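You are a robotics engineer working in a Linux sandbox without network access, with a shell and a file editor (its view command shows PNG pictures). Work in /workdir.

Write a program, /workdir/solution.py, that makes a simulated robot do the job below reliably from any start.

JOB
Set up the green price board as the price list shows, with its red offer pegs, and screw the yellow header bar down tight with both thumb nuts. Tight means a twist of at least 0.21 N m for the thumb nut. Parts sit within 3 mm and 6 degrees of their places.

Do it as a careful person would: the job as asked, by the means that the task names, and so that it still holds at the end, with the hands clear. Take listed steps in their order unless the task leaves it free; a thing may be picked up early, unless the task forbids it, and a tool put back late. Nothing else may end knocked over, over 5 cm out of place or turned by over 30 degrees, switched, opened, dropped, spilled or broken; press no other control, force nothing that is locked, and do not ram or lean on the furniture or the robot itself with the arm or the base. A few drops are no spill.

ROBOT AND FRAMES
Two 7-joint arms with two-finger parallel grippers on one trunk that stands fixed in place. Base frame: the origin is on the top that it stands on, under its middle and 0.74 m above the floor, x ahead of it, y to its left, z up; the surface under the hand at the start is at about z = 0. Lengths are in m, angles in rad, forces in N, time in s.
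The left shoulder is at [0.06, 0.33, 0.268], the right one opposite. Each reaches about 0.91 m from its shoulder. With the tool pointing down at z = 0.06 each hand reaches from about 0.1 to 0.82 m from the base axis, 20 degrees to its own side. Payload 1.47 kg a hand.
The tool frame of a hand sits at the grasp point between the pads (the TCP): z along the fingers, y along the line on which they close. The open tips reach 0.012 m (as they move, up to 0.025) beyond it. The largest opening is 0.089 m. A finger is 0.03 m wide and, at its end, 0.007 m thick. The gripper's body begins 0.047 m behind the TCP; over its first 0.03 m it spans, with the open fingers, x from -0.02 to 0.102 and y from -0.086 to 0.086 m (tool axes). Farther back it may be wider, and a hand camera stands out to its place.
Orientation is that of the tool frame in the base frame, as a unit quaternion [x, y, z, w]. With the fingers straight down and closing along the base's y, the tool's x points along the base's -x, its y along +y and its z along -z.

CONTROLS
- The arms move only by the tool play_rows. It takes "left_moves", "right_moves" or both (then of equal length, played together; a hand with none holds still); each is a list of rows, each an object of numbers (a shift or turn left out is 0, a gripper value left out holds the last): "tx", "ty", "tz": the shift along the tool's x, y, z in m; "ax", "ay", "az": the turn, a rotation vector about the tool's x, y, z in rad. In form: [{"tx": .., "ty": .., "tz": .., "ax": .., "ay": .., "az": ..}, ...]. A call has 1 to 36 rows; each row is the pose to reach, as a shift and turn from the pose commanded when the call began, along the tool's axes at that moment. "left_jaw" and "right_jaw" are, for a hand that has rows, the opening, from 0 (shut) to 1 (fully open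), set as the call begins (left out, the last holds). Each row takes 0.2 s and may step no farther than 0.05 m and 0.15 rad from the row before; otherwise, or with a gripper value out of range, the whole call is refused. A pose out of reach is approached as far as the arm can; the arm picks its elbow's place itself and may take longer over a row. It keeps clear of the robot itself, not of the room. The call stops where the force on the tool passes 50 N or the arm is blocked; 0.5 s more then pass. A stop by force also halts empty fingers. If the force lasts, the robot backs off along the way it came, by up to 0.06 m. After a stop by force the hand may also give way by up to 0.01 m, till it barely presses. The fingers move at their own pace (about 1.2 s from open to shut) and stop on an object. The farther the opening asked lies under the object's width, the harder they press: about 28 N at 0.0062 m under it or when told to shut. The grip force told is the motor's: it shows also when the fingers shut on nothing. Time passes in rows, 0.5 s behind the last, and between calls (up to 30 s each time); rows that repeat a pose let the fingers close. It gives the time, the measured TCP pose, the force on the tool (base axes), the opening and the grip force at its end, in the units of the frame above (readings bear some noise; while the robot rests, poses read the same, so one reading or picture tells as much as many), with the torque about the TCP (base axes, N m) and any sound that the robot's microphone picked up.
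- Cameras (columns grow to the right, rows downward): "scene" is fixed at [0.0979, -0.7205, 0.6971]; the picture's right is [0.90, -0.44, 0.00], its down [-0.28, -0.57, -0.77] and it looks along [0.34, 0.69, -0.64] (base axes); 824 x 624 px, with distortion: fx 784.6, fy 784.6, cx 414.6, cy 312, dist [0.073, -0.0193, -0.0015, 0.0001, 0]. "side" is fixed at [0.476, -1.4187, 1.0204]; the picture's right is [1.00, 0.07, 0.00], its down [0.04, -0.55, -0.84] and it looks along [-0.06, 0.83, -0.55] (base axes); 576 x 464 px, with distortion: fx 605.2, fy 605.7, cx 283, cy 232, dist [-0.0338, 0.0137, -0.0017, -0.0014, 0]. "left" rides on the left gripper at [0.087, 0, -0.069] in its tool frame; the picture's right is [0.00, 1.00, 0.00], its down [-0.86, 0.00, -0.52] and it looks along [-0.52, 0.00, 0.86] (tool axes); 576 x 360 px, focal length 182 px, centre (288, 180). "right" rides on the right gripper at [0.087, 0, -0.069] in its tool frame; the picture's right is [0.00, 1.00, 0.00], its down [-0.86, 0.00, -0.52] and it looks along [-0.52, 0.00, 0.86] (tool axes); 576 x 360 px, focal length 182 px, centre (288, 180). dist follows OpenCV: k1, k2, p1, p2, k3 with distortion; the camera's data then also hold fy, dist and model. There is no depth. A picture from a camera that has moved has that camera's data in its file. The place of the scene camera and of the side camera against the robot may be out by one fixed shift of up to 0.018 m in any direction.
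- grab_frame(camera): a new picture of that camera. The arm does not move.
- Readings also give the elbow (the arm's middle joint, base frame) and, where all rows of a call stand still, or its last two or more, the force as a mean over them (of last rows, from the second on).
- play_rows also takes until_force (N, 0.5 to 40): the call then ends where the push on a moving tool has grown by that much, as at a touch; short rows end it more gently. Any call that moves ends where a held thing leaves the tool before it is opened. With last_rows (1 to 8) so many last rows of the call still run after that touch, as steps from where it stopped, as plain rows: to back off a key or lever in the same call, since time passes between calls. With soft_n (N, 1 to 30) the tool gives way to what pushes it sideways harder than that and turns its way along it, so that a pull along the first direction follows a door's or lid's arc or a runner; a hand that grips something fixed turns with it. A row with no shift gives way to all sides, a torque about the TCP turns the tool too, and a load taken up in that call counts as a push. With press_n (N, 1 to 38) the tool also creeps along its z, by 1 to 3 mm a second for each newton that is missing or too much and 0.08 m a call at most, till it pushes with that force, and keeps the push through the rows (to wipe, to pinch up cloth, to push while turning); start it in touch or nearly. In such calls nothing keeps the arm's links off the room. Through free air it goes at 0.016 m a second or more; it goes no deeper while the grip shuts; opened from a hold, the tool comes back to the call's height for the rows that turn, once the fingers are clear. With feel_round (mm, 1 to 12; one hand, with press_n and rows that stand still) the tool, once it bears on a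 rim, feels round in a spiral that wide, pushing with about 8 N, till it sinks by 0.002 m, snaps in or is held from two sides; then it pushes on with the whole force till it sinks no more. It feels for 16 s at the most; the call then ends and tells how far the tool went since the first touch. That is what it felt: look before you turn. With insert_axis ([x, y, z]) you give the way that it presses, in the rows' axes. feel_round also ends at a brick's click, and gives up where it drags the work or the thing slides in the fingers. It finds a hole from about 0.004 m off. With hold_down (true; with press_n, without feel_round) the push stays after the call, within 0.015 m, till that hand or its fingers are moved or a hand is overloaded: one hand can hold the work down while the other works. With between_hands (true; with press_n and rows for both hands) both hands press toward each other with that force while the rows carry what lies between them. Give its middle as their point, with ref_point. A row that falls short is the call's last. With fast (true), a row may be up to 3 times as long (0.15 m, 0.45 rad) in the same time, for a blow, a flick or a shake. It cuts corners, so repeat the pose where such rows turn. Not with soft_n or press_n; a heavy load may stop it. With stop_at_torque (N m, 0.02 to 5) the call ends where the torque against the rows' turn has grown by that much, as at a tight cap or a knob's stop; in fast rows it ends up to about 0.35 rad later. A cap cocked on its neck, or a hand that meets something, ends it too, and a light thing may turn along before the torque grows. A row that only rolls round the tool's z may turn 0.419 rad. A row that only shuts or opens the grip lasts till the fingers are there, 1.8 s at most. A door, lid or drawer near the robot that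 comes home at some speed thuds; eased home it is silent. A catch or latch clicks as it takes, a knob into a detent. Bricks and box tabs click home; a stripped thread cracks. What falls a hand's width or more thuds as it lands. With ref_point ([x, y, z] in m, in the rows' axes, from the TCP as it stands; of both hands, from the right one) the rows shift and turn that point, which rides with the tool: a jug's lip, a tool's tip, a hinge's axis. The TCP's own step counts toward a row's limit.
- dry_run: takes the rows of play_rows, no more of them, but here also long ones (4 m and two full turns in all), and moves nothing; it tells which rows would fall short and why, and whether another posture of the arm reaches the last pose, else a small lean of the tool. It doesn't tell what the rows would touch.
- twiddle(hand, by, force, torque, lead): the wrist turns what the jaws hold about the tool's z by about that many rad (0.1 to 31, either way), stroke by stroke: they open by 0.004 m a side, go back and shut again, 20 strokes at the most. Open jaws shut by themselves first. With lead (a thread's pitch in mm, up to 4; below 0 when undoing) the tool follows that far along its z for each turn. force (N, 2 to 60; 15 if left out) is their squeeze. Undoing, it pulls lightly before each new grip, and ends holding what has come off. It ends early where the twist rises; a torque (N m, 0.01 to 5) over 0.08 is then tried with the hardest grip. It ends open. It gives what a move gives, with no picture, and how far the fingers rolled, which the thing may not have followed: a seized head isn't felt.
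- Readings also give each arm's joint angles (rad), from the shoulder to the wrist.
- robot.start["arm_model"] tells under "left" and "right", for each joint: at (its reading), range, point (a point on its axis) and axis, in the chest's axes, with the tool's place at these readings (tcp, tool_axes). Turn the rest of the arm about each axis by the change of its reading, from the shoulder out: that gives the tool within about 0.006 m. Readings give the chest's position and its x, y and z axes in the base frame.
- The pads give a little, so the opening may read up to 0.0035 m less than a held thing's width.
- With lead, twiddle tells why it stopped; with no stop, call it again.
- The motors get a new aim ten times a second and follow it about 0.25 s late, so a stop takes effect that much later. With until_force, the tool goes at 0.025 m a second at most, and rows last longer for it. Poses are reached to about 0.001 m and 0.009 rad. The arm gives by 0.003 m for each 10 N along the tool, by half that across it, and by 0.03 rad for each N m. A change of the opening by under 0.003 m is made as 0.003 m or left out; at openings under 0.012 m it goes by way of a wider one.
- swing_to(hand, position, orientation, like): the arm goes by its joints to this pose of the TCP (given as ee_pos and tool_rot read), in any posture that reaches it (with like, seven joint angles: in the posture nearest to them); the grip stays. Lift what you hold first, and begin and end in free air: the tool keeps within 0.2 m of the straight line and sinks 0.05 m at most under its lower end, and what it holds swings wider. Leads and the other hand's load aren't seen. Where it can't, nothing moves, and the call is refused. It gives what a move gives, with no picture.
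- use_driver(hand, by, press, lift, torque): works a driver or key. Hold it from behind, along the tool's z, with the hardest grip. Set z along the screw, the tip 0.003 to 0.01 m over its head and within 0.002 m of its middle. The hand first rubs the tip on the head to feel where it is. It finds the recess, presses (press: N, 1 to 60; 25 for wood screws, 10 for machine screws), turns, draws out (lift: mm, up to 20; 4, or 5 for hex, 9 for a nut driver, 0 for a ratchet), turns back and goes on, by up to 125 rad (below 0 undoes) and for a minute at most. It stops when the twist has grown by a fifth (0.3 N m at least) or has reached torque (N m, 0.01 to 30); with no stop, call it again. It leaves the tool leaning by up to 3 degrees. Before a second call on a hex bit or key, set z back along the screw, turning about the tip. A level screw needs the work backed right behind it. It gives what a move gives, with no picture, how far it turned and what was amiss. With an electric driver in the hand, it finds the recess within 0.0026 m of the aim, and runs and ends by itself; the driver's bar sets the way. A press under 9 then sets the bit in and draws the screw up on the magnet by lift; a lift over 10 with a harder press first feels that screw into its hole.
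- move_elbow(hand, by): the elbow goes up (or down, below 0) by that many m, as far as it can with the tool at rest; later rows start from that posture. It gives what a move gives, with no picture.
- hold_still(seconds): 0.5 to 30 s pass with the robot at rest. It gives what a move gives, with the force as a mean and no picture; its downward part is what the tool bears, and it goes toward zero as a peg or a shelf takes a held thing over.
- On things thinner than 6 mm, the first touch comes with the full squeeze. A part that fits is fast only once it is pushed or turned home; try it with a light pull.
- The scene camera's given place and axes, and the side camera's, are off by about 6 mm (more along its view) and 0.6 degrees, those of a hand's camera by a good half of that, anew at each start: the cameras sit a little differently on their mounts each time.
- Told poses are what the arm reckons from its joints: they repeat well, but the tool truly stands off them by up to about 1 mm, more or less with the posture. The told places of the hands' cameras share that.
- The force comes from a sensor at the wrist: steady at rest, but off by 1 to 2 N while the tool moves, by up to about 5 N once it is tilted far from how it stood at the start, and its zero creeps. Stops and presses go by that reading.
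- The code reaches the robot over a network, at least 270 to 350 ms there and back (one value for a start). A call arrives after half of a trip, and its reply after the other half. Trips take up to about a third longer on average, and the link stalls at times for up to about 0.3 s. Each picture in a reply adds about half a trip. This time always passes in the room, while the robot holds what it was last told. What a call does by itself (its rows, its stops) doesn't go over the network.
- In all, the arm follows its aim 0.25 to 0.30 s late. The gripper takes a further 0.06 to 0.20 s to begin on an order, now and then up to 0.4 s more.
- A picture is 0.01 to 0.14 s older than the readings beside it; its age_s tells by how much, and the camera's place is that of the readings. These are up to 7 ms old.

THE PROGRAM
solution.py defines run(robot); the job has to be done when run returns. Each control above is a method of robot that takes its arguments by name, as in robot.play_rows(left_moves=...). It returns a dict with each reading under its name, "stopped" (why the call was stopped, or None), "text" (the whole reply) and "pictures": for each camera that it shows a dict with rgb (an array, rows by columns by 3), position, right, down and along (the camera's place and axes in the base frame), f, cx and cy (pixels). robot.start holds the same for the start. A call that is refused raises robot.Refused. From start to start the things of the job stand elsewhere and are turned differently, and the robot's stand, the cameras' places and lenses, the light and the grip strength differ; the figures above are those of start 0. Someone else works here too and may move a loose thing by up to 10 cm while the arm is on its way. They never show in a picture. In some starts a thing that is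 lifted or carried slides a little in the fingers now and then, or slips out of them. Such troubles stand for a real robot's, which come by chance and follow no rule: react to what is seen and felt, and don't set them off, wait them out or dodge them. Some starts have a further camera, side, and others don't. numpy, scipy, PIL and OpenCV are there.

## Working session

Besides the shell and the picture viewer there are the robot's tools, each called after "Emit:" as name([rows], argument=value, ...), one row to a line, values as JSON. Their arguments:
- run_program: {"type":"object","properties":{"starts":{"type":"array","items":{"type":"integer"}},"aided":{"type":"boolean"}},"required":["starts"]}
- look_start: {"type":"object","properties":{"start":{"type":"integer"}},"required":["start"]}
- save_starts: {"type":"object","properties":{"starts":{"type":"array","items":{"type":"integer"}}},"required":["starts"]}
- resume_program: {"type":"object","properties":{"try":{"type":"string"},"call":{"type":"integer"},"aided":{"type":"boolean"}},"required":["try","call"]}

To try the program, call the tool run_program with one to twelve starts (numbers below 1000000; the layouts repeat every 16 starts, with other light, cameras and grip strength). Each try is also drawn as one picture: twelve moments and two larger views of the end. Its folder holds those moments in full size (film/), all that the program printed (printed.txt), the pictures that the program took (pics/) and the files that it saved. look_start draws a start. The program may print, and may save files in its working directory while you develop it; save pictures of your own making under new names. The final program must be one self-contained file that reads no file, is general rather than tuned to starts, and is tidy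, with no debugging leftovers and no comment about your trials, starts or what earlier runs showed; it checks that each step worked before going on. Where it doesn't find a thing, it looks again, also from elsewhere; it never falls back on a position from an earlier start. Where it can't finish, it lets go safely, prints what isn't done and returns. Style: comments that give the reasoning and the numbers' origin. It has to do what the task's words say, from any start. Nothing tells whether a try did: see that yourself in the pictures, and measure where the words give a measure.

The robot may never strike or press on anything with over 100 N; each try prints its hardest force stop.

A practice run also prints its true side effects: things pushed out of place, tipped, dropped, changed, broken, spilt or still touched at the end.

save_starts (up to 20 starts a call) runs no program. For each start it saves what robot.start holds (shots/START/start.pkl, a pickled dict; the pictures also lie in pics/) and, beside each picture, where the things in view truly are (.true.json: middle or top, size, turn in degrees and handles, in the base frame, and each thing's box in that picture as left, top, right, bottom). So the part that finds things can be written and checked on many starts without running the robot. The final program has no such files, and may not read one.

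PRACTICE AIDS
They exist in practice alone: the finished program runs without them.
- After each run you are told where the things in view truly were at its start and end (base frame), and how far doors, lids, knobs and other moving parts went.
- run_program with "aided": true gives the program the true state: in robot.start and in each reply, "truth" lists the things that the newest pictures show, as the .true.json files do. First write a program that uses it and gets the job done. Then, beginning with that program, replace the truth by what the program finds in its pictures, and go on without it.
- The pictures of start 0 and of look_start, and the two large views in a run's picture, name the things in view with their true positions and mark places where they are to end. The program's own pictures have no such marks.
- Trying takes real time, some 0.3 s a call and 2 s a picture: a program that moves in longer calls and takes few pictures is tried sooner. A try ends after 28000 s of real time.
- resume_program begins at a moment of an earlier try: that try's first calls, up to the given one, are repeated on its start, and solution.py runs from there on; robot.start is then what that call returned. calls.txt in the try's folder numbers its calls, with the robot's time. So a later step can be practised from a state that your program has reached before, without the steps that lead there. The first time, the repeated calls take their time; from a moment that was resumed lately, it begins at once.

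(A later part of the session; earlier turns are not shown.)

Emit:
run_program(starts=[73,75,72,77,66,67])

```text
start 73: the program ran to its end; ended at 1600 s after 750 calls; force stops 0; side effects: none; picture: runs/031_start73/film.png
truly, at the start (base frame, m): price board middle [0.286, 0.13, 0.023], turned -79.0 degrees; pine name block middle [0.323, -0.064, 0.016], turned -80.0 degrees; number one block middle [0.482, 0.22, 0.016], turned -95.0 degrees; number two block middle [0.194, 0.417, 0.016], turned -104.0 degrees; number zero block middle [0.48, 0.292, 0.016], turned -85.0 degrees; offer peg middle [0.377, -0.167, 0.012], turned -85.0 degrees; softener name block middle [0.379, -0.062, 0.016], turned -84.0 degrees; number one block middle [0.321, 0.278, 0.016], turned -85.0 degrees; number seven block middle [0.255, 0.289, 0.016], turned -124.0 degrees; number five block middle [0.489, 0.386, 0.016], turned -54.0 degrees; drink mix name block middle [0.218, -0.047, 0.016], turned -89.0 degrees; number three block middle [0.349, 0.426, 0.016], turned -88.0 degrees; number four block middle [0.411, 0.304, 0.016], turned -83.0 degrees; number nine block middle [0.17, 0.284, 0.016], turned -111.0 degrees; offer peg middle [0.453, 0.125, 0.012], turned -65.0 degrees; header bar middle [0.501, 0.068, 0.006], turned 91.0 degrees
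truly, at the end (base frame, m): price board middle [0.285, 0.13, 0.023], turned -79.0 degrees; pine name block middle [0.295, 0.194, 0.027], turned -79.0 degrees; number one block middle [0.304, 0.145, 0.027], turned -80.0 degrees; number two block middle [0.31, 0.115, 0.027], turned -80.0 degrees; number zero block middle [0.316, 0.084, 0.027], turned -79.0 degrees; offer peg middle [0.322, 0.052, 0.023], turned -104.0 degrees; softener name block middle [0.244, 0.185, 0.027], turned -79.0 degrees; number one block middle [0.253, 0.135, 0.027], turned -79.0 degrees; number seven block middle [0.259, 0.105, 0.027], turned -79.0 degrees; number five block middle [0.265, 0.074, 0.027], turned -79.0 degrees; drink mix name block middle [0.193, 0.176, 0.027], turned -80.0 degrees; number three block middle [0.202, 0.126, 0.027], turned -78.0 degrees; number four block middle [0.208, 0.095, 0.027], turned -80.0 degrees; number nine block middle [0.214, 0.065, 0.027], turned -79.0 degrees; offer peg middle [0.22, 0.032, 0.023], turned -144.0 degrees; header bar middle [0.371, 0.145, 0.024], turned -79.0 degrees
The board is set up and both nuts are tight.

start 75: the program ran to its end; ended at 1881 s after 846 calls; force stops 0; side effects: none; picture: runs/031_start75/film.png
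truly, at the start (base frame, m): price board middle [0.314, 0.12, 0.023], turned 79.0 degrees; pine name block middle [0.271, -0.075, 0.016], turned -102.0 degrees; number one block middle [0.336, 0.349, 0.016], turned -97.0 degrees; number two block middle [0.153, 0.368, 0.016], turned -109.0 degrees; number zero block middle [0.407, 0.288, 0.016], turned -96.0 degrees; offer peg middle [0.11, -0.189, 0.012], turned -165.0 degrees; softener name block middle [0.352, -0.098, 0.016], turned -95.0 degrees; number one block middle [0.303, 0.277, 0.016], turned -101.0 degrees; number seven block middle [0.181, 0.284, 0.016], turned -82.0 degrees; number five block middle [0.396, 0.34, 0.016], turned -105.0 degrees; drink mix name block middle [0.187, -0.064, 0.016], turned -112.0 degrees; number three block middle [0.232, 0.413, 0.016], turned -128.0 degrees; number four block middle [0.354, 0.287, 0.016], turned -86.0 degrees; number nine block middle [0.247, 0.269, 0.016], turned -99.0 degrees; offer peg middle [0.496, -0.109, 0.012], turned 135.0 degrees; header bar middle [0.549, -0.181, 0.006], turned -176.0 degrees
truly, at the end (base frame, m): price board middle [0.315, 0.12, 0.023], turned 79.0 degrees; pine name block middle [0.282, 0.063, 0.027], turned 79.0 degrees; number one block middle [0.291, 0.112, 0.027], turned 78.0 degrees; number two block middle [0.297, 0.142, 0.027], turned 79.0 degrees; number zero block middle [0.303, 0.173, 0.027], turned 80.0 degrees; offer peg middle [0.411, 0.187, 0.023], turned 69.0 degrees; softener name block middle [0.333, 0.053, 0.027], turned 79.0 degrees; number one block middle [0.342, 0.102, 0.027], turned 78.0 degrees; number seven block middle [0.348, 0.133, 0.027], turned 80.0 degrees; number five block middle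 [0.354, 0.163, 0.027], turned 80.0 degrees; drink mix name block middle [0.384, 0.044, 0.027], turned 80.0 degrees; number three block middle [0.393, 0.093, 0.027], turned 78.0 degrees; number four block middle [0.399, 0.123, 0.027], turned 80.0 degrees; number nine block middle [0.405, 0.154, 0.027], turned 80.0 degrees; offer peg middle [0.309, 0.205, 0.023], turned -55.0 degrees; header bar middle [0.23, 0.136, 0.024], turned 79.0 degrees
Trouble: there is no way to the peg.
Trouble: the peg slipped out of the fingers.
Trouble: the peg slipped out of the fingers.
The board is set up and both nuts are tight.

start 72: the program ran to its end; ended at 1706 s after 774 calls; force stops 0; side effects: none; picture: runs/031_start72/film.png
truly, at the start (base frame, m): price board middle [0.286, 0.022, 0.023], turned 5.0 degrees; pine name block middle [0.304, -0.154, 0.016], turned -95.0 degrees; number one block middle [0.349, 0.234, 0.016], turned -80.0 degrees; number two block middle [0.314, 0.354, 0.016], turned -58.0 degrees; number zero block middle [0.404, 0.174, 0.016], turned -98.0 degrees; offer peg middle [0.068, -0.082, 0.012], turned -153.0 degrees; softener name block middle [0.437, -0.063, 0.016], turned -84.0 degrees; number one block middle [0.296, 0.199, 0.016], turned -88.0 degrees; number seven block middle [0.13, 0.045, 0.016], turned -101.0 degrees; number five block middle [0.408, 0.262, 0.016], turned -100.0 degrees; drink mix name block middle [0.218, -0.165, 0.016], turned -56.0 degrees; number three block middle [0.22, 0.185, 0.016], turned -73.0 degrees; number four block middle [0.354, 0.18, 0.016], turned -94.0 degrees; number nine block middle [0.136, 0.131, 0.016], turned -73.0 degrees; offer peg middle [0.353, -0.217,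 0.012], turned -98.0 degrees; header bar middle [0.432, -0.242, 0.006], turned -84.0 degrees
truly, at the end (base frame, m): price board middle [0.286, 0.02, 0.023], turned 5.0 degrees; pine name block middle [0.223, 0.036, 0.027], turned 6.0 degrees; number one block middle [0.273, 0.041, 0.027], turned 6.0 degrees; number two block middle [0.303, 0.043, 0.027], turned 7.0 degrees; number zero block middle [0.334, 0.046, 0.027], turned 7.0 degrees; offer peg middle [0.377, -0.054, 0.023], turned -102.0 degrees; softener name block middle [0.228, -0.016, 0.027], turned 6.0 degrees; number one block middle [0.277, -0.011, 0.027], turned 7.0 degrees; number seven block middle [0.308, -0.009, 0.027], turned 6.0 degrees; number five block middle [0.339, -0.005, 0.027], turned 7.0 degrees; drink mix name block middle [0.232, -0.068, 0.027], turned 6.0 degrees; number three block middle [0.282, -0.063, 0.027], turned 5.0 degrees; number four block middle [0.313, -0.06, 0.027], turned 6.0 degrees; number nine block middle [0.344, -0.057, 0.027], turned 5.0 degrees; offer peg middle [0.367, 0.05, 0.023], turned -33.0 degrees; header bar middle [0.278, 0.106, 0.024], turned 5.0 degrees
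Trouble: the fingers did not close on the 2.
The board is set up and both nuts are tight.

start 77: the program ran to its end; ended at 1557 s after 739 calls; force stops 0; side effects: none; picture: runs/031_start77/film.png
truly, at the start (base frame, m): price board middle [0.351, 0.173, 0.023], turned -6.0 degrees; pine name block middle [0.335, 0.008, 0.016], turned -69.0 degrees; number one block middle [0.394, 0.401, 0.016], turned -80.0 degrees; number two block middle [0.167, 0.332, 0.016], turned -103.0 degrees; number zero block middle [0.475, 0.341, 0.016], turned -92.0 degrees; offer peg middle [0.287, -0.101, 0.012], turned -9.0 degrees; softener name block middle [0.421, -0.02, 0.016], turned -102.0 degrees; number one block middle [0.348, 0.325, 0.016], turned -73.0 degrees; number seven block middle [0.283, 0.332, 0.016], turned -83.0 degrees; number five block middle [0.456, 0.426, 0.016], turned -94.0 degrees; drink mix name block middle [0.181, 0.067, 0.016], turned -63.0 degrees; number three block middle [0.274, 0.446, 0.016], turned -122.0 degrees; number four block middle [0.409, 0.324, 0.016], turned -80.0 degrees; number nine block middle [0.241, 0.378, 0.016], turned -87.0 degrees; offer peg middle [0.086, -0.042, 0.012], turned -27.0 degrees; header bar middle [0.486, -0.065, 0.006], turned -90.0 degrees
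truly, at the end (base frame, m): price board middle [0.351, 0.173, 0.023], turned -6.0 degrees; pine name block middle [0.291, 0.201, 0.027], turned -6.0 degrees; number one block middle [0.336, 0.144, 0.027], turned -6.0 degrees; number two block middle [0.373, 0.193, 0.027], turned -6.0 degrees; number zero block middle [0.403, 0.19, 0.027], turned -6.0 degrees; offer peg middle [0.436, 0.186, 0.023], turned 45.0 degrees; softener name block middle [0.286, 0.149, 0.027], turned -6.0 degrees; number one block middle [0.342, 0.196, 0.027], turned -6.0 degrees; number seven block middle [0.367, 0.141, 0.027], turned -6.0 degrees; number five block middle [0.398, 0.138, 0.027], turned -5.0 degrees; drink mix name block middle [0.281, 0.098, 0.027], turned -6.0 degrees; number three block middle [0.331, 0.092, 0.027], turned -6.0 degrees; number four block middle [0.362, 0.089, 0.027], turned -5.0 degrees; number nine block middle [0.393, 0.086, 0.027], turned -5.0 degrees; offer peg middle [0.425, 0.083, 0.023], turned 12.0 degrees; header bar middle [0.36, 0.26, 0.024], turned -6.0 degrees
Trouble: the fingers do not fit at the place of the 2.
The board is set up and both nuts are tight.

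start 66: the program ran to its end; ended at 1652 s after 717 calls; force stops 0; side effects: none; picture: runs/031_start66/film.png
truly, at the start (base frame, m): price board middle [0.402, 0.013, 0.023], turned -171.0 degrees; pine name block middle [0.328, -0.175, 0.016], turned -87.0 degrees; number one block middle [0.424, 0.258, 0.016], turned -72.0 degrees; number two block middle [0.162, 0.218, 0.016], turned -99.0 degrees; number zero block middle [0.454, 0.172, 0.016], turned -99.0 degrees; offer peg middle [0.241, -0.005, 0.012], turned 75.0 degrees; softener name block middle [0.42, -0.168, 0.016], turned -126.0 degrees; number one block middle [0.251, 0.114, 0.016], turned -81.0 degrees; number seven block middle [0.221, 0.055, 0.016], turned -119.0 degrees; number five block middle [0.501, 0.237, 0.016], turned -97.0 degrees; drink mix name block middle [0.2, -0.072, 0.016], turned -51.0 degrees; number three block middle [0.335, 0.356, 0.016], turned -78.0 degrees; number four block middle [0.326, 0.178, 0.016], turned -96.0 degrees; number nine block middle [0.281, 0.239, 0.016], turned -114.0 degrees; offer peg middle [0.303, -0.261, 0.012], turned -156.0 degrees; header bar middle [0.616, -0.277, 0.006], turned -8.0 degrees
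truly, at the end (base frame, m): price board middle [0.402, 0.013, 0.023], turned -171.0 degrees; pine name block middle [0.467, 0.001, 0.027], turned -171.0 degrees; number one block middle [0.417, -0.007, 0.027], turned -172.0 degrees; number two block middle [0.387, -0.011, 0.027], turned -171.0 degrees; number zero block middle [0.356, -0.016, 0.027], turned -171.0 degrees; offer peg middle [0.323, -0.021, 0.023], turned -156.0 degrees; softener name block middle [0.458, 0.052, 0.027], turned -171.0 degrees; number one block middle [0.409, 0.045, 0.027], turned -170.0 degrees; number seven block middle [0.378, 0.04, 0.027], turned -170.0 degrees; number five block middle [0.348, 0.035, 0.027], turned -170.0 degrees; drink mix name block middle [0.45, 0.104, 0.027], turned -172.0 degrees; number three block middle [0.401, 0.096, 0.027], turned -170.0 degrees; number four block middle [0.37, 0.091, 0.027], turned -170.0 degrees; number nine block middle [0.339, 0.086, 0.027], turned -170.0 degrees; offer peg middle [0.307, 0.081, 0.023], turned 2.0 degrees; header bar middle [0.415, -0.072, 0.024], turned -171.0 degrees
The board is set up and both nuts are tight.

start 67: the program ran to its end; ended at 1424 s after 680 calls; force stops 0; side effects: none; picture: runs/031_start67/film.png
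truly, at the start (base frame, m): price board middle [0.256, 0.015, 0.023], turned -78.0 degrees; pine name block middle [0.338, -0.153, 0.016], turned -74.0 degrees; number one block middle [0.403, 0.258, 0.016], turned -56.0 degrees; number two block middle [0.123, 0.233, 0.016], turned -47.0 degrees; number zero block middle [0.456, 0.116, 0.016], turned -100.0 degrees; offer peg middle [0.239, -0.258, 0.012], turned -106.0 degrees; softener name block middle [0.427, -0.129, 0.016], turned -95.0 degrees; number one block middle [0.334, 0.167, 0.016], turned -81.0 degrees; number seven block middle [0.215, 0.165, 0.016], turned -87.0 degrees; number five block middle [0.483, 0.164, 0.016], turned -87.0 degrees; drink mix name block middle [0.199, -0.164, 0.016], turned -108.0 degrees; number three block middle [0.46, 0.217, 0.016], turned -79.0 degrees; number four block middle [0.424, 0.164, 0.016], turned -109.0 degrees; number nine block middle [0.249, 0.277, 0.016], turned -112.0 degrees; offer peg middle [0.412, -0.199, 0.012], turned 13.0 degrees; header bar middle [0.484, -0.199, 0.006], turned -90.0 degrees
truly, at the end (base frame, m): price board middle [0.256, 0.015, 0.023], turned -78.0 degrees; pine name block middle [0.265, 0.081, 0.027], turned -79.0 degrees; number one block middle [0.275, 0.032, 0.027], turned -79.0 degrees; number two block middle [0.281, 0.001, 0.027], turned -78.0 degrees; number zero block middle [0.288, -0.029, 0.027], turned -77.0 degrees; offer peg middle [0.193, -0.083, 0.023], turned 145.0 degrees; softener name block middle [0.214, 0.07, 0.027], turned -78.0 degrees; number one block middle [0.224, 0.021, 0.027], turned -77.0 degrees; number seven block middle [0.23, -0.009, 0.027], turned -79.0 degrees; number five block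 middle [0.237, -0.039, 0.027], turned -79.0 degrees; drink mix name block middle [0.163, 0.06, 0.027], turned -78.0 degrees; number three block middle [0.173, 0.01, 0.027], turned -77.0 degrees; number four block middle [0.179, -0.02, 0.027], turned -77.0 degrees; number nine block middle [0.186, -0.05, 0.027], turned -77.0 degrees; offer peg middle [0.295, -0.062, 0.023], turned -4.0 degrees; header bar middle [0.341, 0.033, 0.024], turned -78.0 degrees
The board is set up and both nuts are tight.
```

```bash
cd /workdir; for s in 73 75 72 77 66 67; do echo == $s; grep -n "TROUBLE\|SHIFT\|hunt\|UNMOUNT\|real\|stopped\|not tight\|no route\|dry run\|feel\|crowded" runs/031_start$s/log.txt | cut -c1-220; done
```

```text
== 73
7:  crowded 1 5
20:  crowded 1 7
27:  crowded 1 10
34:  crowded 3 12
39:  crowded 2 15
42:  crowded 1 16
47:  crowded 4 11
50:  crowded 3 11
58:  crowded 2 9
64:  crowded 4 21
67:  crowded 1 7
71:plan 7 left [255.3, 288.7, 0.0, -124.2] grip [0.0, 5.4, 33.2, -90.0] -0.97 to [332.0, -10.0, 0.0, -135.0] 1.6 t 541.3 SHIFT 1.0>1.0
82:plan 2 left [194.4, 417.5, -0.0, -104.5] grip [-10.4, 0.0, 31.0, -0.0] -0.87 to [332.0, -10.0, 0.0, 135.0] 3.1 t 615.0 SHIFT 1.0>1.0
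92:plan 9 left [170.6, 282.4, 0.0, -112.7] grip [0.0, 7.0, 33.1, -90.0] -0.87 to [332.0, -10.0, 0.0, -135.0] 3.3 t 693.4 SHIFT 1.0>1.0
122:  crowded 5 10
125:  crowded 1 10
144:plan bar left [501.6, 67.7, 0.0, 91.0] grip [-65.0, 3.0, 30.6, -0.0] -0.99 to [236.0, -46.0, 0.0, 180.0] 18.7 t 915.4 SHIFT 1.0>1.0
145:  crowded 3 9
148:  crowded 2 12
188:  stopped stopped in row 3 (left hand): the torque grew by the amount asked; the commanded pose is now the measured one
208:plan nut left [233.2, -232.7, -0.0, -0.0] grip [-0.0, 4.9, 30.3, 90.0] -0.97 to [332.0, -10.0, 0.0, -0.0] 2.9 t 1286.3 SHIFT 1.0>1.0
228:  stopped stopped in row 3 (left hand): the torque grew by the amount asked; the commanded pose is now the measured one
249:real 1558 cpu 222
== 75
2:#11  crowded 1 8
8:  crowded 8 23
15:  crowded 13 25
22:  crowded 1 26
30:  crowded 9 22
35:  crowded 1 28
38:  crowded 10 23
51:  crowded 19 23
56:  crowded 18 27
59:  crowded 13 22
63:plan 3 left [231.5, 414.4, -0.0, -127.4] grip [-5.4, 0.0, 33.1, -0.0] -0.97 to [332.0, -34.0, 0.0, 135.0] 1.6 t 508.9 SHIFT 1.0>1.0
64:  crowded 1 10
71:  crowded 4 7
75:plan 9 left [246.9, 266.7, -0.0, -99.3] grip [0.0, 5.4, 33.2, -90.0] -0.97 to [332.0, -34.0, 0.0, -135.0] 2.3 t 593.0 SHIFT 1.0>1.0
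76:  crowded 2 14
83:  crowded 19 29
87:plan 7 left [179.7, 284.4, -0.0, -81.9] grip [10.4, -0.0, 31.0, 180.0] -0.87 to [332.0, -34.0, 0.0, -45.0] 3.2 t 676.8 SHIFT 1.0>1.0
88:  crowded 2 24
98:plan 2 left [152.0, 368.1, -0.0, -109.4] grip [0.0, 25.1, 36.5, -90.0] -0.87 to [332.0, -34.0, 0.0, -135.0] 8.8 t 749.8 SHIFT 1.0>1.0
108:#44  crowded 1 8
123:  crowded 7 11
126:  crowded 12 32
130:plan peg left [110.1, -188.5, -0.0, -0.0] grip [2.5, 4.3, 38.4, 60.0] -0.97 to [332.0, -34.0, 0.0, 30.0] 2.1 t 918.7 SHIFT 1.0>1.0
131:  dry run left hand would fall short: row 20 (row 20: the arm would meet the other arm; short by 0.02 m and 0.122 rad; another posture of the arm reaches the last pose)
132:  dry run left hand would fall short: row 19, 20 (row 19: the arm would meet the other arm; short by 0.011 m and 0.07 rad; another posture of the arm reaches the last pose)
133:  dry run left hand would fall short: row 20 (row 20: the arm would meet the other arm; short by 0.041 m and 0.262 rad; another posture of the arm reaches the last pose)
134:  dry run left hand would fall short: row 19, 20 (row 19: the arm would meet the other arm; short by 0.008 m and 0.052 rad; another posture of the arm reaches the last pose)
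135:  dry run left hand would fall short: row 19, 20 (row 19: the arm would meet the other arm; short by 0.019 m and 0.105 rad; another posture of the arm reaches the last pose)
136:  no route left [307.9, 206.1, 109.2, -100.7] [117.7, -175.3, 103.4, 60.0]
137:TROUBLE Trouble there is no way to the peg [307.7, 206.3, 109.2, -100.7]
138:plan peg right [110.1, -188.5, -0.0, -0.0] grip [4.8, 8.3, 36.5, -120.0] -0.87 to [332.0, -34.0, 0.0, -105.0] 3.0 t 109.6 SHIFT 1.0>1.0
141:  stopped stopped in row 15 (right hand): the held thing left the tool; the commanded pose is now the measured one
142:TROUBLE Slipped the peg slipped out of the fingers [353.0, -54.2, 101.0, 135.2]
143:#52#53#54#55#56hunt peg [346.5 -47.8   0. ] 5 0.85 [410.8, -27.3, 24.5, 40.4] [-0.  0. -1.] True
144:plan peg right [410.8, -27.3, 24.5, 40.4] grip [9.9, -17.1, -4.0, 120.0] 0.50 to [340.5, -42.5, 9.3, -45.0] 29.1 t 1018.9 SHIFT -1.0>0.0
147:  stopped stopped in row 17 (right hand): the held thing left the tool; the commanded pose is now the measured one
148:TROUBLE Slipped the peg slipped out of the fingers [397.6, -72.0, 193.8, -132.8]
149:#58#59#60#61hunt peg [403.3 -66.3   0. ] 4 0.88 [368.1, -126.2, 10.0, -121.8] [-1. -0. -0.] True
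150:#62#63#64#65#66#67hunt peg [ 361.8 -136.4    0. ] 8 0.88 [368.0, -126.1, 10.2, -122.7] [-1.  0.  0.] True
151:plan peg right [368.0, -126.1, 10.2, -122.7] grip [-20.6, 0.0, 32.1, -0.0] -0.71 to [332.0, -34.0, 0.0, 90.0] 6.1 t 1126.7 SHIFT 0.0>1.0
158:  crowded 2 7
162:  crowded 5 9
179:  crowded 5 30
182:  crowded 3 13
219:  stopped stopped in row 3 (left hand): the torque grew by the amount asked; the commanded pose is now the measured one
255:  stopped stopped in row 3 (right hand): the torque grew by the amount asked; the commanded pose is now the measured one
276:real 1728 cpu 294
== 72
5:  crowded 1 8
24:  stopped stopped in row 2 (right hand): it sank and bears again, or is held from two sides; the commanded pose is now the measured one
25:  feel [-1.0, 1.1, 0.4, -1.2] [-0.2 -0.1 -1.3]
36:TROUBLE Trouble the fingers did not close on the 2 [313.9, 354.4, 99.8, 121.7]
37:#25#26#27#28hunt 2 [313.6 354.2   0. ] 4 0.92 [366.1, 418.1, 0.0, -54.1] [-0.  0.  1.] True
38:#29#30  crowded 3 45
39:#31hunt 2 [366.1 418.1   0. ] 7 0.92 [365.9, 418.0, 0.0, -53.8] [-0.  0.  1.] True
47:#34#35#36hunt softener [437.4 -62.9   0. ] 3 0.94 [436.9, -62.8, 0.0, -83.9] [-0.  0.  1.] False
49:  crowded 2 29
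52:  crowded 2 13
62:  feel [-0.0, 0.1, 0.1, -0.8] [ -3.7  -4.3 -10.2]
69:  stopped stopped in row 2 (left hand): it sank and bears again, or is held from two sides; the commanded pose is now the measured one
70:  feel [0.1, -0.4, -0.3, -0.0] [ 1.   0.2 -1.2]
80:  crowded 1 13
91:  crowded 3 12
94:  crowded 12 34
98:#51  crowded 1 4
115:  crowded 4 15
119:plan peg left [66.5, -81.9, 0.0, 0.0] grip [4.3, -2.5, 38.4, 150.0] -0.97 to [332.0, -130.0, 0.0, -15.0] 1.2 t 970.8 SHIFT 1.0>1.0
126:  crowded 3 9
130:  crowded 3 4
131:#62  crowded 1 4
150:  crowded 3 12
154:#70  crowded 1 4
186:  stopped stopped in row 15 (right hand): the torque grew by the amount asked; the commanded pose is now the measured one
189:#79  crowded 1 4
207:plan nut right [224.9, -268.9, -0.0, 0.0] grip [4.2, 2.4, 30.3, -150.0] -0.97 to [344.0, -130.0, 0.0, 15.0] 2.4 t 1398.0 SHIFT 1.0>1.0
217:  feel [0.6, 0.0, 1.1, 1.2] [ 5.7  1.7 -7.4]
228:  stopped stopped in row 10 (right hand): the torque grew by the amount asked; the commanded pose is now the measured one
231:#89  crowded 1 4
250:real 1649 cpu 251
== 77
5:  dry run left hand would fall short: row 20 (row 20: the arm would meet the robot's body; short by 0.008 m and 0.0 rad; no clear posture reaches the last pose from here; it does with the tool turned by [-0.262, 0.035,
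6:  dry run left hand would fall short: row 19 (row 19: the arm would meet the robot's body; short by 0.009 m and 0.0 rad; no clear posture reaches the last pose from here; it does with the tool turned by [-0.262, 0.035,
7:  dry run left hand would fall short: row 20 (row 20: the arm would meet the robot's body; short by 0.008 m and 0.0 rad; no clear posture reaches the last pose from here; it does with the tool turned by [-0.262, 0.035,
8:  dry run left hand would fall short: row 20 (row 20: the arm would meet the robot's body; short by 0.008 m and 0.0 rad; no clear posture reaches the last pose from here; it does with the tool turned by [-0.262, 0.035,
9:  dry run left hand would fall short: row 20 (row 20: the arm would meet the robot's body; short by 0.008 m and 0.0 rad; no clear posture reaches the last pose from here; it does with the tool turned by [-0.262, 0.035,
10:  no route left [160.1, 0.1, 199.9, -137.9] [160.0, 400.0, 200.0, -141.6]
44:  crowded 1 15
49:  crowded 1 8
52:  crowded 2 8
63:  crowded 4 11
66:  crowded 11 11
71:  crowded 1 10
74:  crowded 2 10
81:  crowded 3 12
85:plan 9 left [240.4, 378.4, -0.0, -87.1] grip [0.0, 5.4, 33.2, -90.0] -0.97 to [332.0, 2.0, 0.0, -135.0] 1.5 t 574.9 SHIFT 1.0>1.0
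92:  crowded 2 17
96:plan 2 left [166.7, 331.7, -0.0, -102.9] grip [0.0, 10.5, 31.1, -90.0] -0.87 to [332.0, 2.0, 0.0, -135.0] 3.3 t 642.4 SHIFT 1.0>1.0
97:  crowded 1 11
107:TROUBLE Trouble the fingers do not fit at the place of the 2 [372.6, 192.8, 105.7, 174.2]
131:  crowded 6 11
135:plan peg left [87.0, -41.8, 0.0, 0.0] grip [8.3, -4.8, 36.5, 150.0] -0.87 to [332.0, 2.0, 0.0, -15.0] 2.5 t 840.5 SHIFT 1.0>1.0
136:  crowded 3 13
143:  crowded 3 7
147:  crowded 6 22
164:  crowded 7 11
167:  crowded 2 20
203:  stopped stopped in row 2 (left hand): the torque grew by the amount asked; the commanded pose is now the measured one
223:plan nut left [670.0, -93.7, -0.0, -0.0] grip [-3.7, -2.1, 31.4, 30.0] -0.87 to [332.0, 2.0, 0.0, 105.0] 5.0 t 1252.7 SHIFT 1.0>1.0
224:  crowded 7 20
227:  crowded 3 17
232:  crowded 1 19
236:  crowded 4 12
246:  stopped stopped in row 17 (left hand): the torque grew by the amount asked; the commanded pose is now the measured one
249:  crowded 1 4
268:real 1524 cpu 224
== 66
4:  no route right [229.9, -499.8, 350.2, 45.0] [160.0, 80.0, 200.0, 164.5]
10:  dry run right hand would fall short: row 1, 2, 3, 4, 5, 6, 7, 8, 9 (row 1: the arm would meet the other arm; short by 0.019 m and 0.0 rad; another posture of the arm reaches the last pose)
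11:  dry run right hand would fall short: row 1, 2, 3, 4, 5, 6, 7, 8, 9 (row 1: the arm would meet the other arm; short by 0.019 m and 0.0 rad; another posture of the arm reaches the last pose)
12:  crowded 11 56
18:  crowded 2 20
23:  crowded 6 19
26:  crowded 1 12
39:  crowded 6 11
44:  crowded 3 12
53:  crowded 1 12
58:  crowded 1 17
67:  crowded 7 7
71:plan 9 left [280.4, 237.8, 0.0, -114.6] grip [0.0, -0.0, 34.0, -90.0] -1.00 to [260.0, -70.0, 0.0, -135.0] 0.9 t 628.8 SHIFT 1.0>1.0
72:  crowded 2 8
85:#41#42#43#44#45hunt drink mix [198.8 -71.6   0. ] 5 0.92 [176.4, 0.9, 0.0, -49.0] [-0.  0.  1.] True
89:  crowded 2 16
93:plan 5 right [501.1, 236.1, 0.0, -96.9] grip [-0.0, -0.0, 34.0, 90.0] -1.00 to [248.0, 50.0, 0.0, 135.0] 2.8 t 325.4 SHIFT 1.0>1.0
94:  crowded 3 39
95:  crowded 1 52
105:plan 2 right [161.9, 218.6, -0.0, -98.7] grip [0.0, 10.5, 31.1, -90.0] -0.87 to [248.0, 50.0, 0.0, -45.0] 3.5 t 877.1 SHIFT 1.0>1.0
156:  crowded 3 28
159:  crowded 8 34
163:  stopped stopped in row 2 (right hand): it sank and bears again, or is held from two sides; the commanded pose is now the measured one
164:  feel [0.9, 0.0, 0.3, 0.3] [ 0.9 -0.9 -0.6]
197:  stopped stopped in row 3 (right hand): the torque grew by the amount asked; the commanded pose is now the measured one
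217:plan nut right [210.8, -357.2, -0.0, 0.0] grip [4.3, -0.0, 31.4, 180.0] -0.87 to [260.0, -22.0, 0.0, 90.0] 3.8 t 1355.9 SHIFT 1.0>1.0
224:  crowded 6 18
228:  crowded 27 27
239:  stopped stopped in row 17 (right hand): the torque grew by the amount asked; the commanded pose is now the measured one
242:  crowded 5 6
261:real 1563 cpu 235
== 67
23:  crowded 2 10
26:  crowded 1 7
39:  crowded 1 8
44:  crowded 1 8
47:  crowded 1 10
58:  dry run left hand would fall short: row 19 (row 19: the arm would meet the other arm; short by 0.008 m and 0.017 rad; another posture of the arm reaches the last pose)
65:  crowded 3 11
68:  crowded 1 9
72:plan 9 left [247.2, 278.4, 0.0, -111.9] grip [0.0, 5.4, 33.2, -90.0] -0.97 to [416.0, 14.0, 0.0, 180.0] 1.6 t 546.7 SHIFT 1.0>1.0
82:plan 2 left [123.3, 233.8, 0.0, -47.9] grip [10.4, -0.0, 31.0, 180.0] -0.87 to [416.0, 14.0, 0.0, -90.0] 12.9 t 612.3 SHIFT 1.0>1.0
83:  crowded 1 9
113:plan peg left [238.7, -257.3, -0.0, -0.0] grip [4.9, -0.0, 38.4, 180.0] -0.97 to [416.0, 14.0, 0.0, -90.0] 1.4 t 744.8 SHIFT 1.0>1.0
139:  crowded 2 8
142:  crowded 3 8
168:  stopped stopped in row 2 (left hand): it sank and bears again, or is held from two sides; the commanded pose is now the measured one
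169:  feel [1.8, -0.5, 0.1, -0.2] [ 1.8 -0.8  0.5]
180:  stopped stopped in row 3 (left hand): the torque grew by the amount asked; the commanded pose is now the measured one
201:  crowded 7 19
204:  crowded 1 5
217:  stopped stopped in row 17 (left hand): the torque grew by the amount asked; the commanded pose is now the measured one
238:real 1336 cpu 175
```

View /workdir/runs/031_start73/film.png

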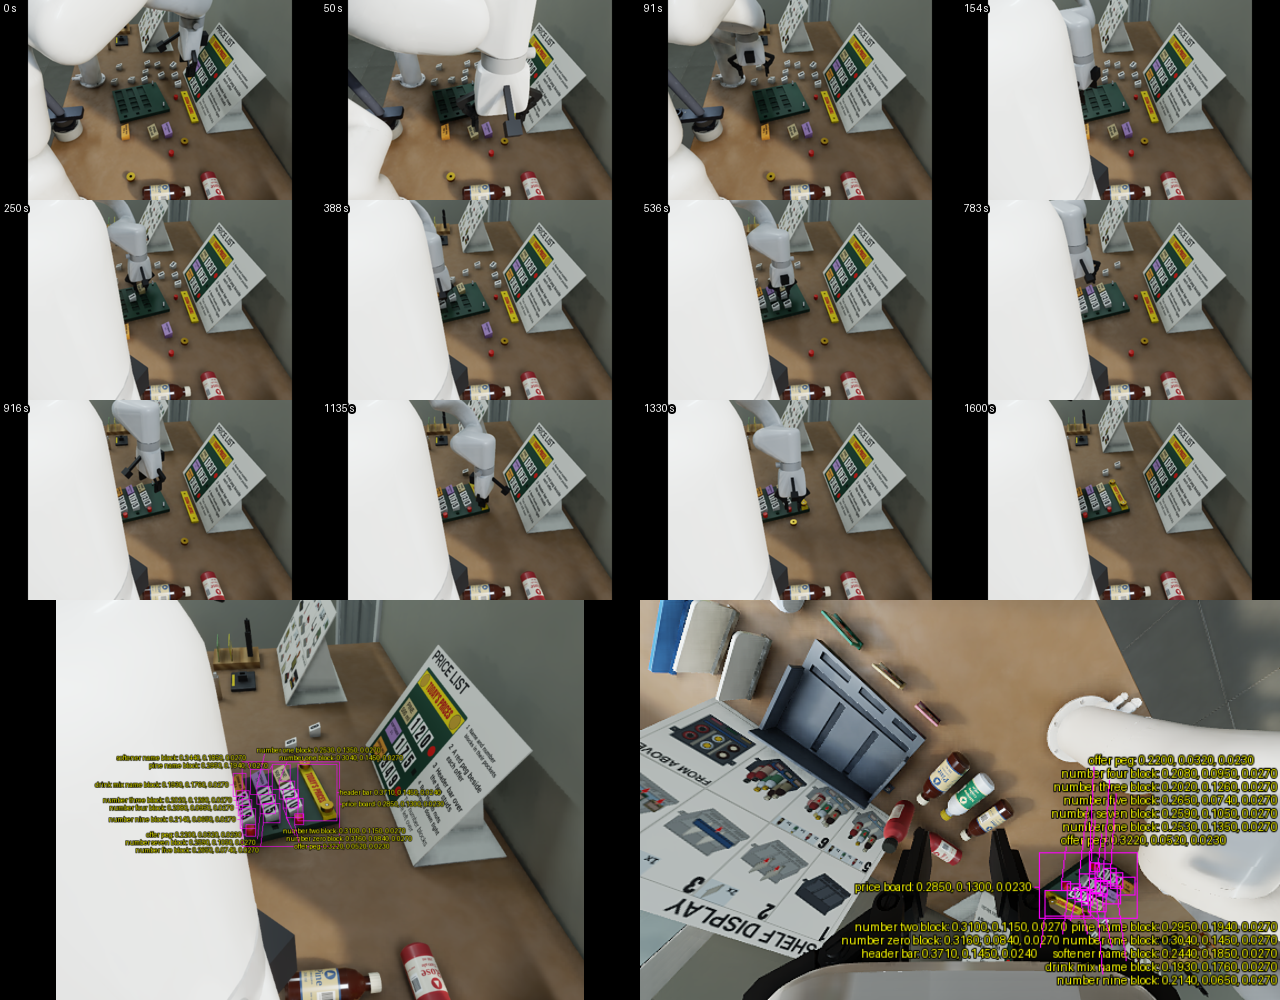

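```bash
cd /workdir; sed -n 94,118p runs/031_start77/log.txt | cut -c1-200; echo; sed -n 128,160p runs/031_start75/log.txt | cut -c1-200; echo; sed -n 176,249p runs/031_start73/log.txt | cut -c1-200
```

```text
  in hand [-0.6 -0.2  0. ] -0.0 0.75 | [-1.4 -0.3  0.5] -0.3 0.89 | [-1.5 -0.3  0.6] -0.4 0.88 |
  press [0.4, -0.1, 0.0, 0.2] [-2.7 -0.7 -5.7]
plan 2 left [166.7, 331.7, -0.0, -102.9] grip [0.0, 10.5, 31.1, -90.0] -0.87 to [332.0, 2.0, 0.0, -135.0] 3.3 t 642.4 SHIFT 1.0>1.0
  crowded 1 11
#44  close look True [0.1, 0.2, 0.0, -1.0]
  grip 0.026 [0.1, 0.3, -0.1, -0.1]
  set down [-0.8, 0.3, -2.4, 0.1]
plan 2 left [332.0, 2.0, 0.0, -135.0] grip [0.0, 0.0, 35.0, 180.0] -1.00 to [19.0, 22.0, 11.0, -0.0] 1.9 t 678.5 
#45  close look True [-0.0, -0.0, 0.0, 0.1]
  grip 0.03 [0.6, -0.2, 0.1, -0.0]
#46  board [0.3, 0.3, 0.0, -0.2] 0.98 214 ['0.96']
  in hand [-1.1 -0.1  0. ] -0.0 0.68 | [-2.6  0.1  1.9] 0.1 0.90 | [-2.6  0.1  2. ] 0.1 0.91 |
  SLID
TROUBLE Trouble the fingers do not fit at the place of the 2 [372.6, 192.8, 105.7, 174.2]
  set down [0.1, -0.3, 1.9, -0.2]
plan 2 right [332.0, 2.0, 0.0, -45.0] grip [0.0, 0.0, 35.0, 180.0] -1.00 to [19.0, 22.0, 11.0, -0.0] 3.2 t 244.7 
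#47  close look True [3.3, 0.6, 0.0, 0.8]
  grip 0.03 [0.5, 0.7, 0.3, -0.2]
#48  board [1.2, -0.0, 0.0, -0.1] 0.93 219 ['0.97']
  in hand [ 0.2 -0.3 -0. ] -0.0 0.85 | [-0.4 -0.4  0.7] 0.3 0.89 | [-0.4 -0.4  0.7] 0.3 0.92 |
  press [0.5, -0.3, -0.1, -0.1] [-1.6  2.5 -5.7]
#49#50#51#52#53  board [-0.8, -0.5, 0.0, 0.1] 0.92 1045 ['0.98', '0.83', '0.99', '0.97', '0.96']
  check 3 s0.96 n290 d0.4 3 0.98
  check 4 s0.94 n264 d0.6 4 0.98
  check 1 s1.00 n290 d0.8 1 0.99

  in hand [-0.9  0.1 -0. ] -0.0 0.74 | [-0.   0.  -1.2] -0.0 0.71 | [-0.   0.  -1.2] -0.0 0.71 |
  press [-0.0, 0.5, 0.1, 0.0] [ 0.2 -2.6 -6.1]
plan peg left [110.1, -188.5, -0.0, -0.0] grip [2.5, 4.3, 38.4, 60.0] -0.97 to [332.0, -34.0, 0.0, 30.0] 2.1 t 918.7 SHIFT 1.0>1.0
  dry run left hand would fall short: row 20 (row 20: the arm would meet the other arm; short by 0.02 m and 0.122 rad; another posture of the arm reaches the last pose)
  dry run left hand would fall short: row 19, 20 (row 19: the arm would meet the other arm; short by 0.011 m and 0.07 rad; another posture of the arm reaches the last pose)
  dry run left hand would fall short: row 20 (row 20: the arm would meet the other arm; short by 0.041 m and 0.262 rad; another posture of the arm reaches the last pose)
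  dry run left hand would fall short: row 19, 20 (row 19: the arm would meet the other arm; short by 0.008 m and 0.052 rad; another posture of the arm reaches the last pose)
  dry run left hand would fall short: row 19, 20 (row 19: the arm would meet the other arm; short by 0.019 m and 0.105 rad; another posture of the arm reaches the last pose)
  no route left [307.9, 206.1, 109.2, -100.7] [117.7, -175.3, 103.4, 60.0]
TROUBLE Trouble there is no way to the peg [307.7, 206.3, 109.2, -100.7]
plan peg right [110.1, -188.5, -0.0, -0.0] grip [4.8, 8.3, 36.5, -120.0] -0.87 to [332.0, -34.0, 0.0, -105.0] 3.0 t 109.6 SHIFT 1.0>1.0
#51  close look True [-0.3, -0.6, 0.0, 0.0]
  grip 0.0189 [-0.0, -0.2, 0.5, -0.1]
  stopped stopped in row 15 (right hand): the held thing left the tool; the commanded pose is now the measured one
TROUBLE Slipped the peg slipped out of the fingers [353.0, -54.2, 101.0, 135.2]
#52#53#54#55#56hunt peg [346.5 -47.8   0. ] 5 0.85 [410.8, -27.3, 24.5, 40.4] [-0.  0. -1.] True
plan peg right [410.8, -27.3, 24.5, 40.4] grip [9.9, -17.1, -4.0, 120.0] 0.50 to [340.5, -42.5, 9.3, -45.0] 29.1 t 1018.9 SHIFT -1.0>0.0
#57  close look True [0.0, 0.0, 0.0, -0.0]
  grip 0.0189 [-0.2, -0.0, 0.4, -0.1]
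  stopped stopped in row 17 (right hand): the held thing left the tool; the commanded pose is now the measured one
TROUBLE Slipped the peg slipped out of the fingers [397.6, -72.0, 193.8, -132.8]
#58#59#60#61hunt peg [403.3 -66.3   0. ] 4 0.88 [368.1, -126.2, 10.0, -121.8] [-1. -0. -0.] True
#62#63#64#65#66#67hunt peg [ 361.8 -136.4    0. ] 8 0.88 [368.0, -126.1, 10.2, -122.7] [-1.  0.  0.] True
plan peg right [368.0, -126.1, 10.2, -122.7] grip [-20.6, 0.0, 32.1, -0.0] -0.71 to [332.0, -34.0, 0.0, 90.0] 6.1 t 1126.7 SHIFT 0.0>1.0
#68  close look True [-0.0, 0.2, -0.0, 0.0]
  grip 0.0189 [-0.3, -0.2, -0.0, -0.1]
  set down [-1.3, -0.8, -0.6, 0.1]
plan peg right [332.0, -34.0, 0.0, -0.0] grip [0.0, 0.0, 34.6, -120.0] -1.00 to [83.0, -82.0, 11.0, -60.0] 3.0 t 1188.1 
#69  close look True [0.5, 2.0, -0.0, -0.0]
  grip 0.0189 [-0.0, -0.8, -0.1, -0.2]
  crowded 2 7
#70  board [-0.4, -1.4, -0.0, 0.4] 0.97 196 ['1.00']
  in hand [-1.3  0.3 -0. ] 0.0 0.72 | [-0.   0.3 -1.3] 0.0 0.66 | [-0.   0.3 -1.3] 0.0 0.66 |

  in hand [ 0.  -0.5  0. ] -0.0 0.86 | [-0.  -0.5  0.1] -0.0 0.86 | [-0.  -0.5  0.1] -0.0 0.86 |
  press [1.2, -0.7, -0.9, 0.2] [ 2.4 -0.3  0. ]
#72  board [0.6, 0.7, -0.0, -0.1] 0.93 196 ['0.94']
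  grip 0.0268 [-0.1, -0.2, -0.1, 0.1]
  strokes -3.0 2.4
  stroke [386.1, 66.7, 58.8, -6.8] [0.0, -0.03, 0.01] 0.0275 28.2
  stroke [385.7, 66.6, 58.6, -7.0] [0.05, -0.07, -0.01] 0.0268 27.9
  stroke [386.6, 66.6, 59.0, -7.2] [0.05, -0.12, 0.02] 0.0275 28.0
  stroke [385.6, 66.6, 58.6, -6.7] [0.06, -0.07, 0.02] 0.0275 28.1
  stroke [386.0, 66.6, 59.1, -7.0] [0.03, -0.07, -0.01] 0.0272 28.2
  stroke [386.2, 66.7, 58.4, -7.1] [0.02, -0.03, 0.02] 0.0275 27.7
  stroke [385.9, 66.6, 59.3, -7.0] [0.07, -0.08, 0.07] 0.0281 28.3
  stopped stopped in row 3 (left hand): the torque grew by the amount asked; the commanded pose is now the measured one
  stroke [386.0, 67.3, 59.4, -62.5] [0.04, -0.07, -0.11] 0.0272 27.9
  tight 0.3 [0.07, 0.17, 0.28, 0.34] [386.0, 66.7, 60.3, -66.3]
#73#74#75#76#77#78  board [0.1, 0.3, 0.0, -0.1] 0.88 843 ['1.00', '0.87', '0.85', '0.96', '0.95', '0.87']
  check 1 s0.96 n314 d1.2 1 0.99
  check pine s0.93 n487 d1.1 pine 0.93
  check drink mix s0.99 n471 d0.5 drink mix 0.95
  check 4 s0.93 n280 d0.6 4 0.99
  check 3 s0.98 n312 d0.8 3 0.99
  check 5 s0.94 n309 d1.0 5 0.99
  check 0 s0.97 n316 d1.1 0 0.99
  check softener s0.96 n483 d0.7 softener 0.88
  check 1 s0.95 n317 d1.4 1 0.99
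  check 7 s0.89 n303 d1.1 7 0.99
  check 2 s0.96 n296 d1.3 2 0.99
  check 9 s0.96 n271 d0.7 9 0.99
  check peg s0.79 n138 d0.2 None 0.00
  check peg s0.76 n119 d0.4 None 0.00
  check bar s0.90 n1253 d1.2 bar 0.89
  check nut s0.79 n148 d0.5 None 0.00
plan nut left [233.2, -232.7, -0.0, -0.0] grip [-0.0, 4.9, 30.3, 90.0] -0.97 to [332.0, -10.0, 0.0, -0.0] 2.9 t 1286.3 SHIFT 1.0>1.0
#79  close look True [-1.1, -0.2, -0.0, -0.0]
  grip 0.0281 [-0.2, 0.2, -0.2, -0.0]
  set down [1.0, -1.0, 0.4, -0.1]
plan nut left [332.0, -10.0, 0.0, -0.0] grip [0.0, 0.0, 29.9, 120.0] -1.00 to [-80.0, 87.0, 37.5, 150.0] 1.2 t 1328.2 
#80  close look True [0.8, -0.9, 0.0, 0.0]
  grip 0.0281 [-0.3, 0.5, 0.5, 0.2]
#81  board [0.4, -0.2, 0.0, -0.1] 1.00 157 ['1.00']
  in hand [0.3 0.5 0. ] 0.0 0.91 | [-0.   0.4  0.3] 0.0 0.93 | [-0.   0.4  0.3] 0.0 0.93 |
  press [0.5, -0.7, 0.2, -0.1] [-2.5 -1.2 -6.4]
#82  board [-0.5, -0.3, 0.0, 0.3] 1.00 152 ['1.00']
  grip 0.0275 [-0.8, -0.5, -0.4, -0.2]
  strokes -2.55 2.85
  stroke [356.2, 224.1, 58.8, -2.5] [0.02, -0.1, 0.0] 0.0275 27.9
  stroke [355.8, 224.1, 59.4, -2.3] [0.02, -0.1, -0.01] 0.0281 27.9
  stroke [355.9, 224.2, 59.3, -2.6] [0.02, -0.1, 0.0] 0.0272 27.7
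  stroke [355.8, 224.2, 59.0, -2.5] [0.03, -0.13, 0.02] 0.0272 28.1
  stroke [355.5, 224.4, 57.9, -2.5] [0.05, -0.07, -0.03] 0.0275 27.6
  stroke [355.4, 224.5, 59.4, -2.3] [0.0, -0.11, -0.03] 0.0281 27.8
  stroke [356.9, 224.4, 59.5, -2.6] [0.05, -0.06, 0.05] 0.0272 28.0
  stopped stopped in row 3 (left hand): the torque grew by the amount asked; the commanded pose is now the measured one
  stroke [356.2, 224.2, 60.3, -68.2] [0.02, -0.12, -0.13] 0.0272 28.1
  tight 0.3 [0.17, 0.16, 0.14, 0.15, 0.12, 0.08, 0.02, 0.03, 0.16, 0.19, 0.27, 0.28, 0.31] [355.9, 224.8, 59.8, -82.0]
#83#84#85#86#87#88  board [-0.1, 0.1, 0.0, 0.1] 0.89 841 ['1.00', '0.86', '0.80', '0.94', '0.97', '0.82']
  check 1 s0.95 n317 d1.0 1 0.99
  check pine s0.93 n486 d0.9 pine 0.93
  check drink mix s0.99 n470 d0.5 drink mix 0.95
  check 4 s0.91 n280 d0.6 4 0.99
  check 3 s1.00 n313 d0.8 3 0.98
  check 5 s0.96 n310 d0.9 5 0.98
  check 0 s0.98 n310 d0.9 0 0.99
  check softener s0.99 n483 d0.7 softener 0.89
  check 1 s0.93 n316 d1.2 1 0.99
  check 7 s0.89 n302 d1.0 7 0.99
  check 2 s0.95 n295 d1.1 2 0.99
  check 9 s0.97 n272 d0.7 9 0.99
  check peg s0.77 n135 d0.3 None 0.00
  check peg s0.79 n117 d0.4 None 0.00
  check bar s0.83 n1211 d1.0 bar 0.87
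  check nut s0.77 n146 d0.7 None 0.00
  check nut s0.76 n147 d0.4 None 0.00
real 1558 cpu 222
```

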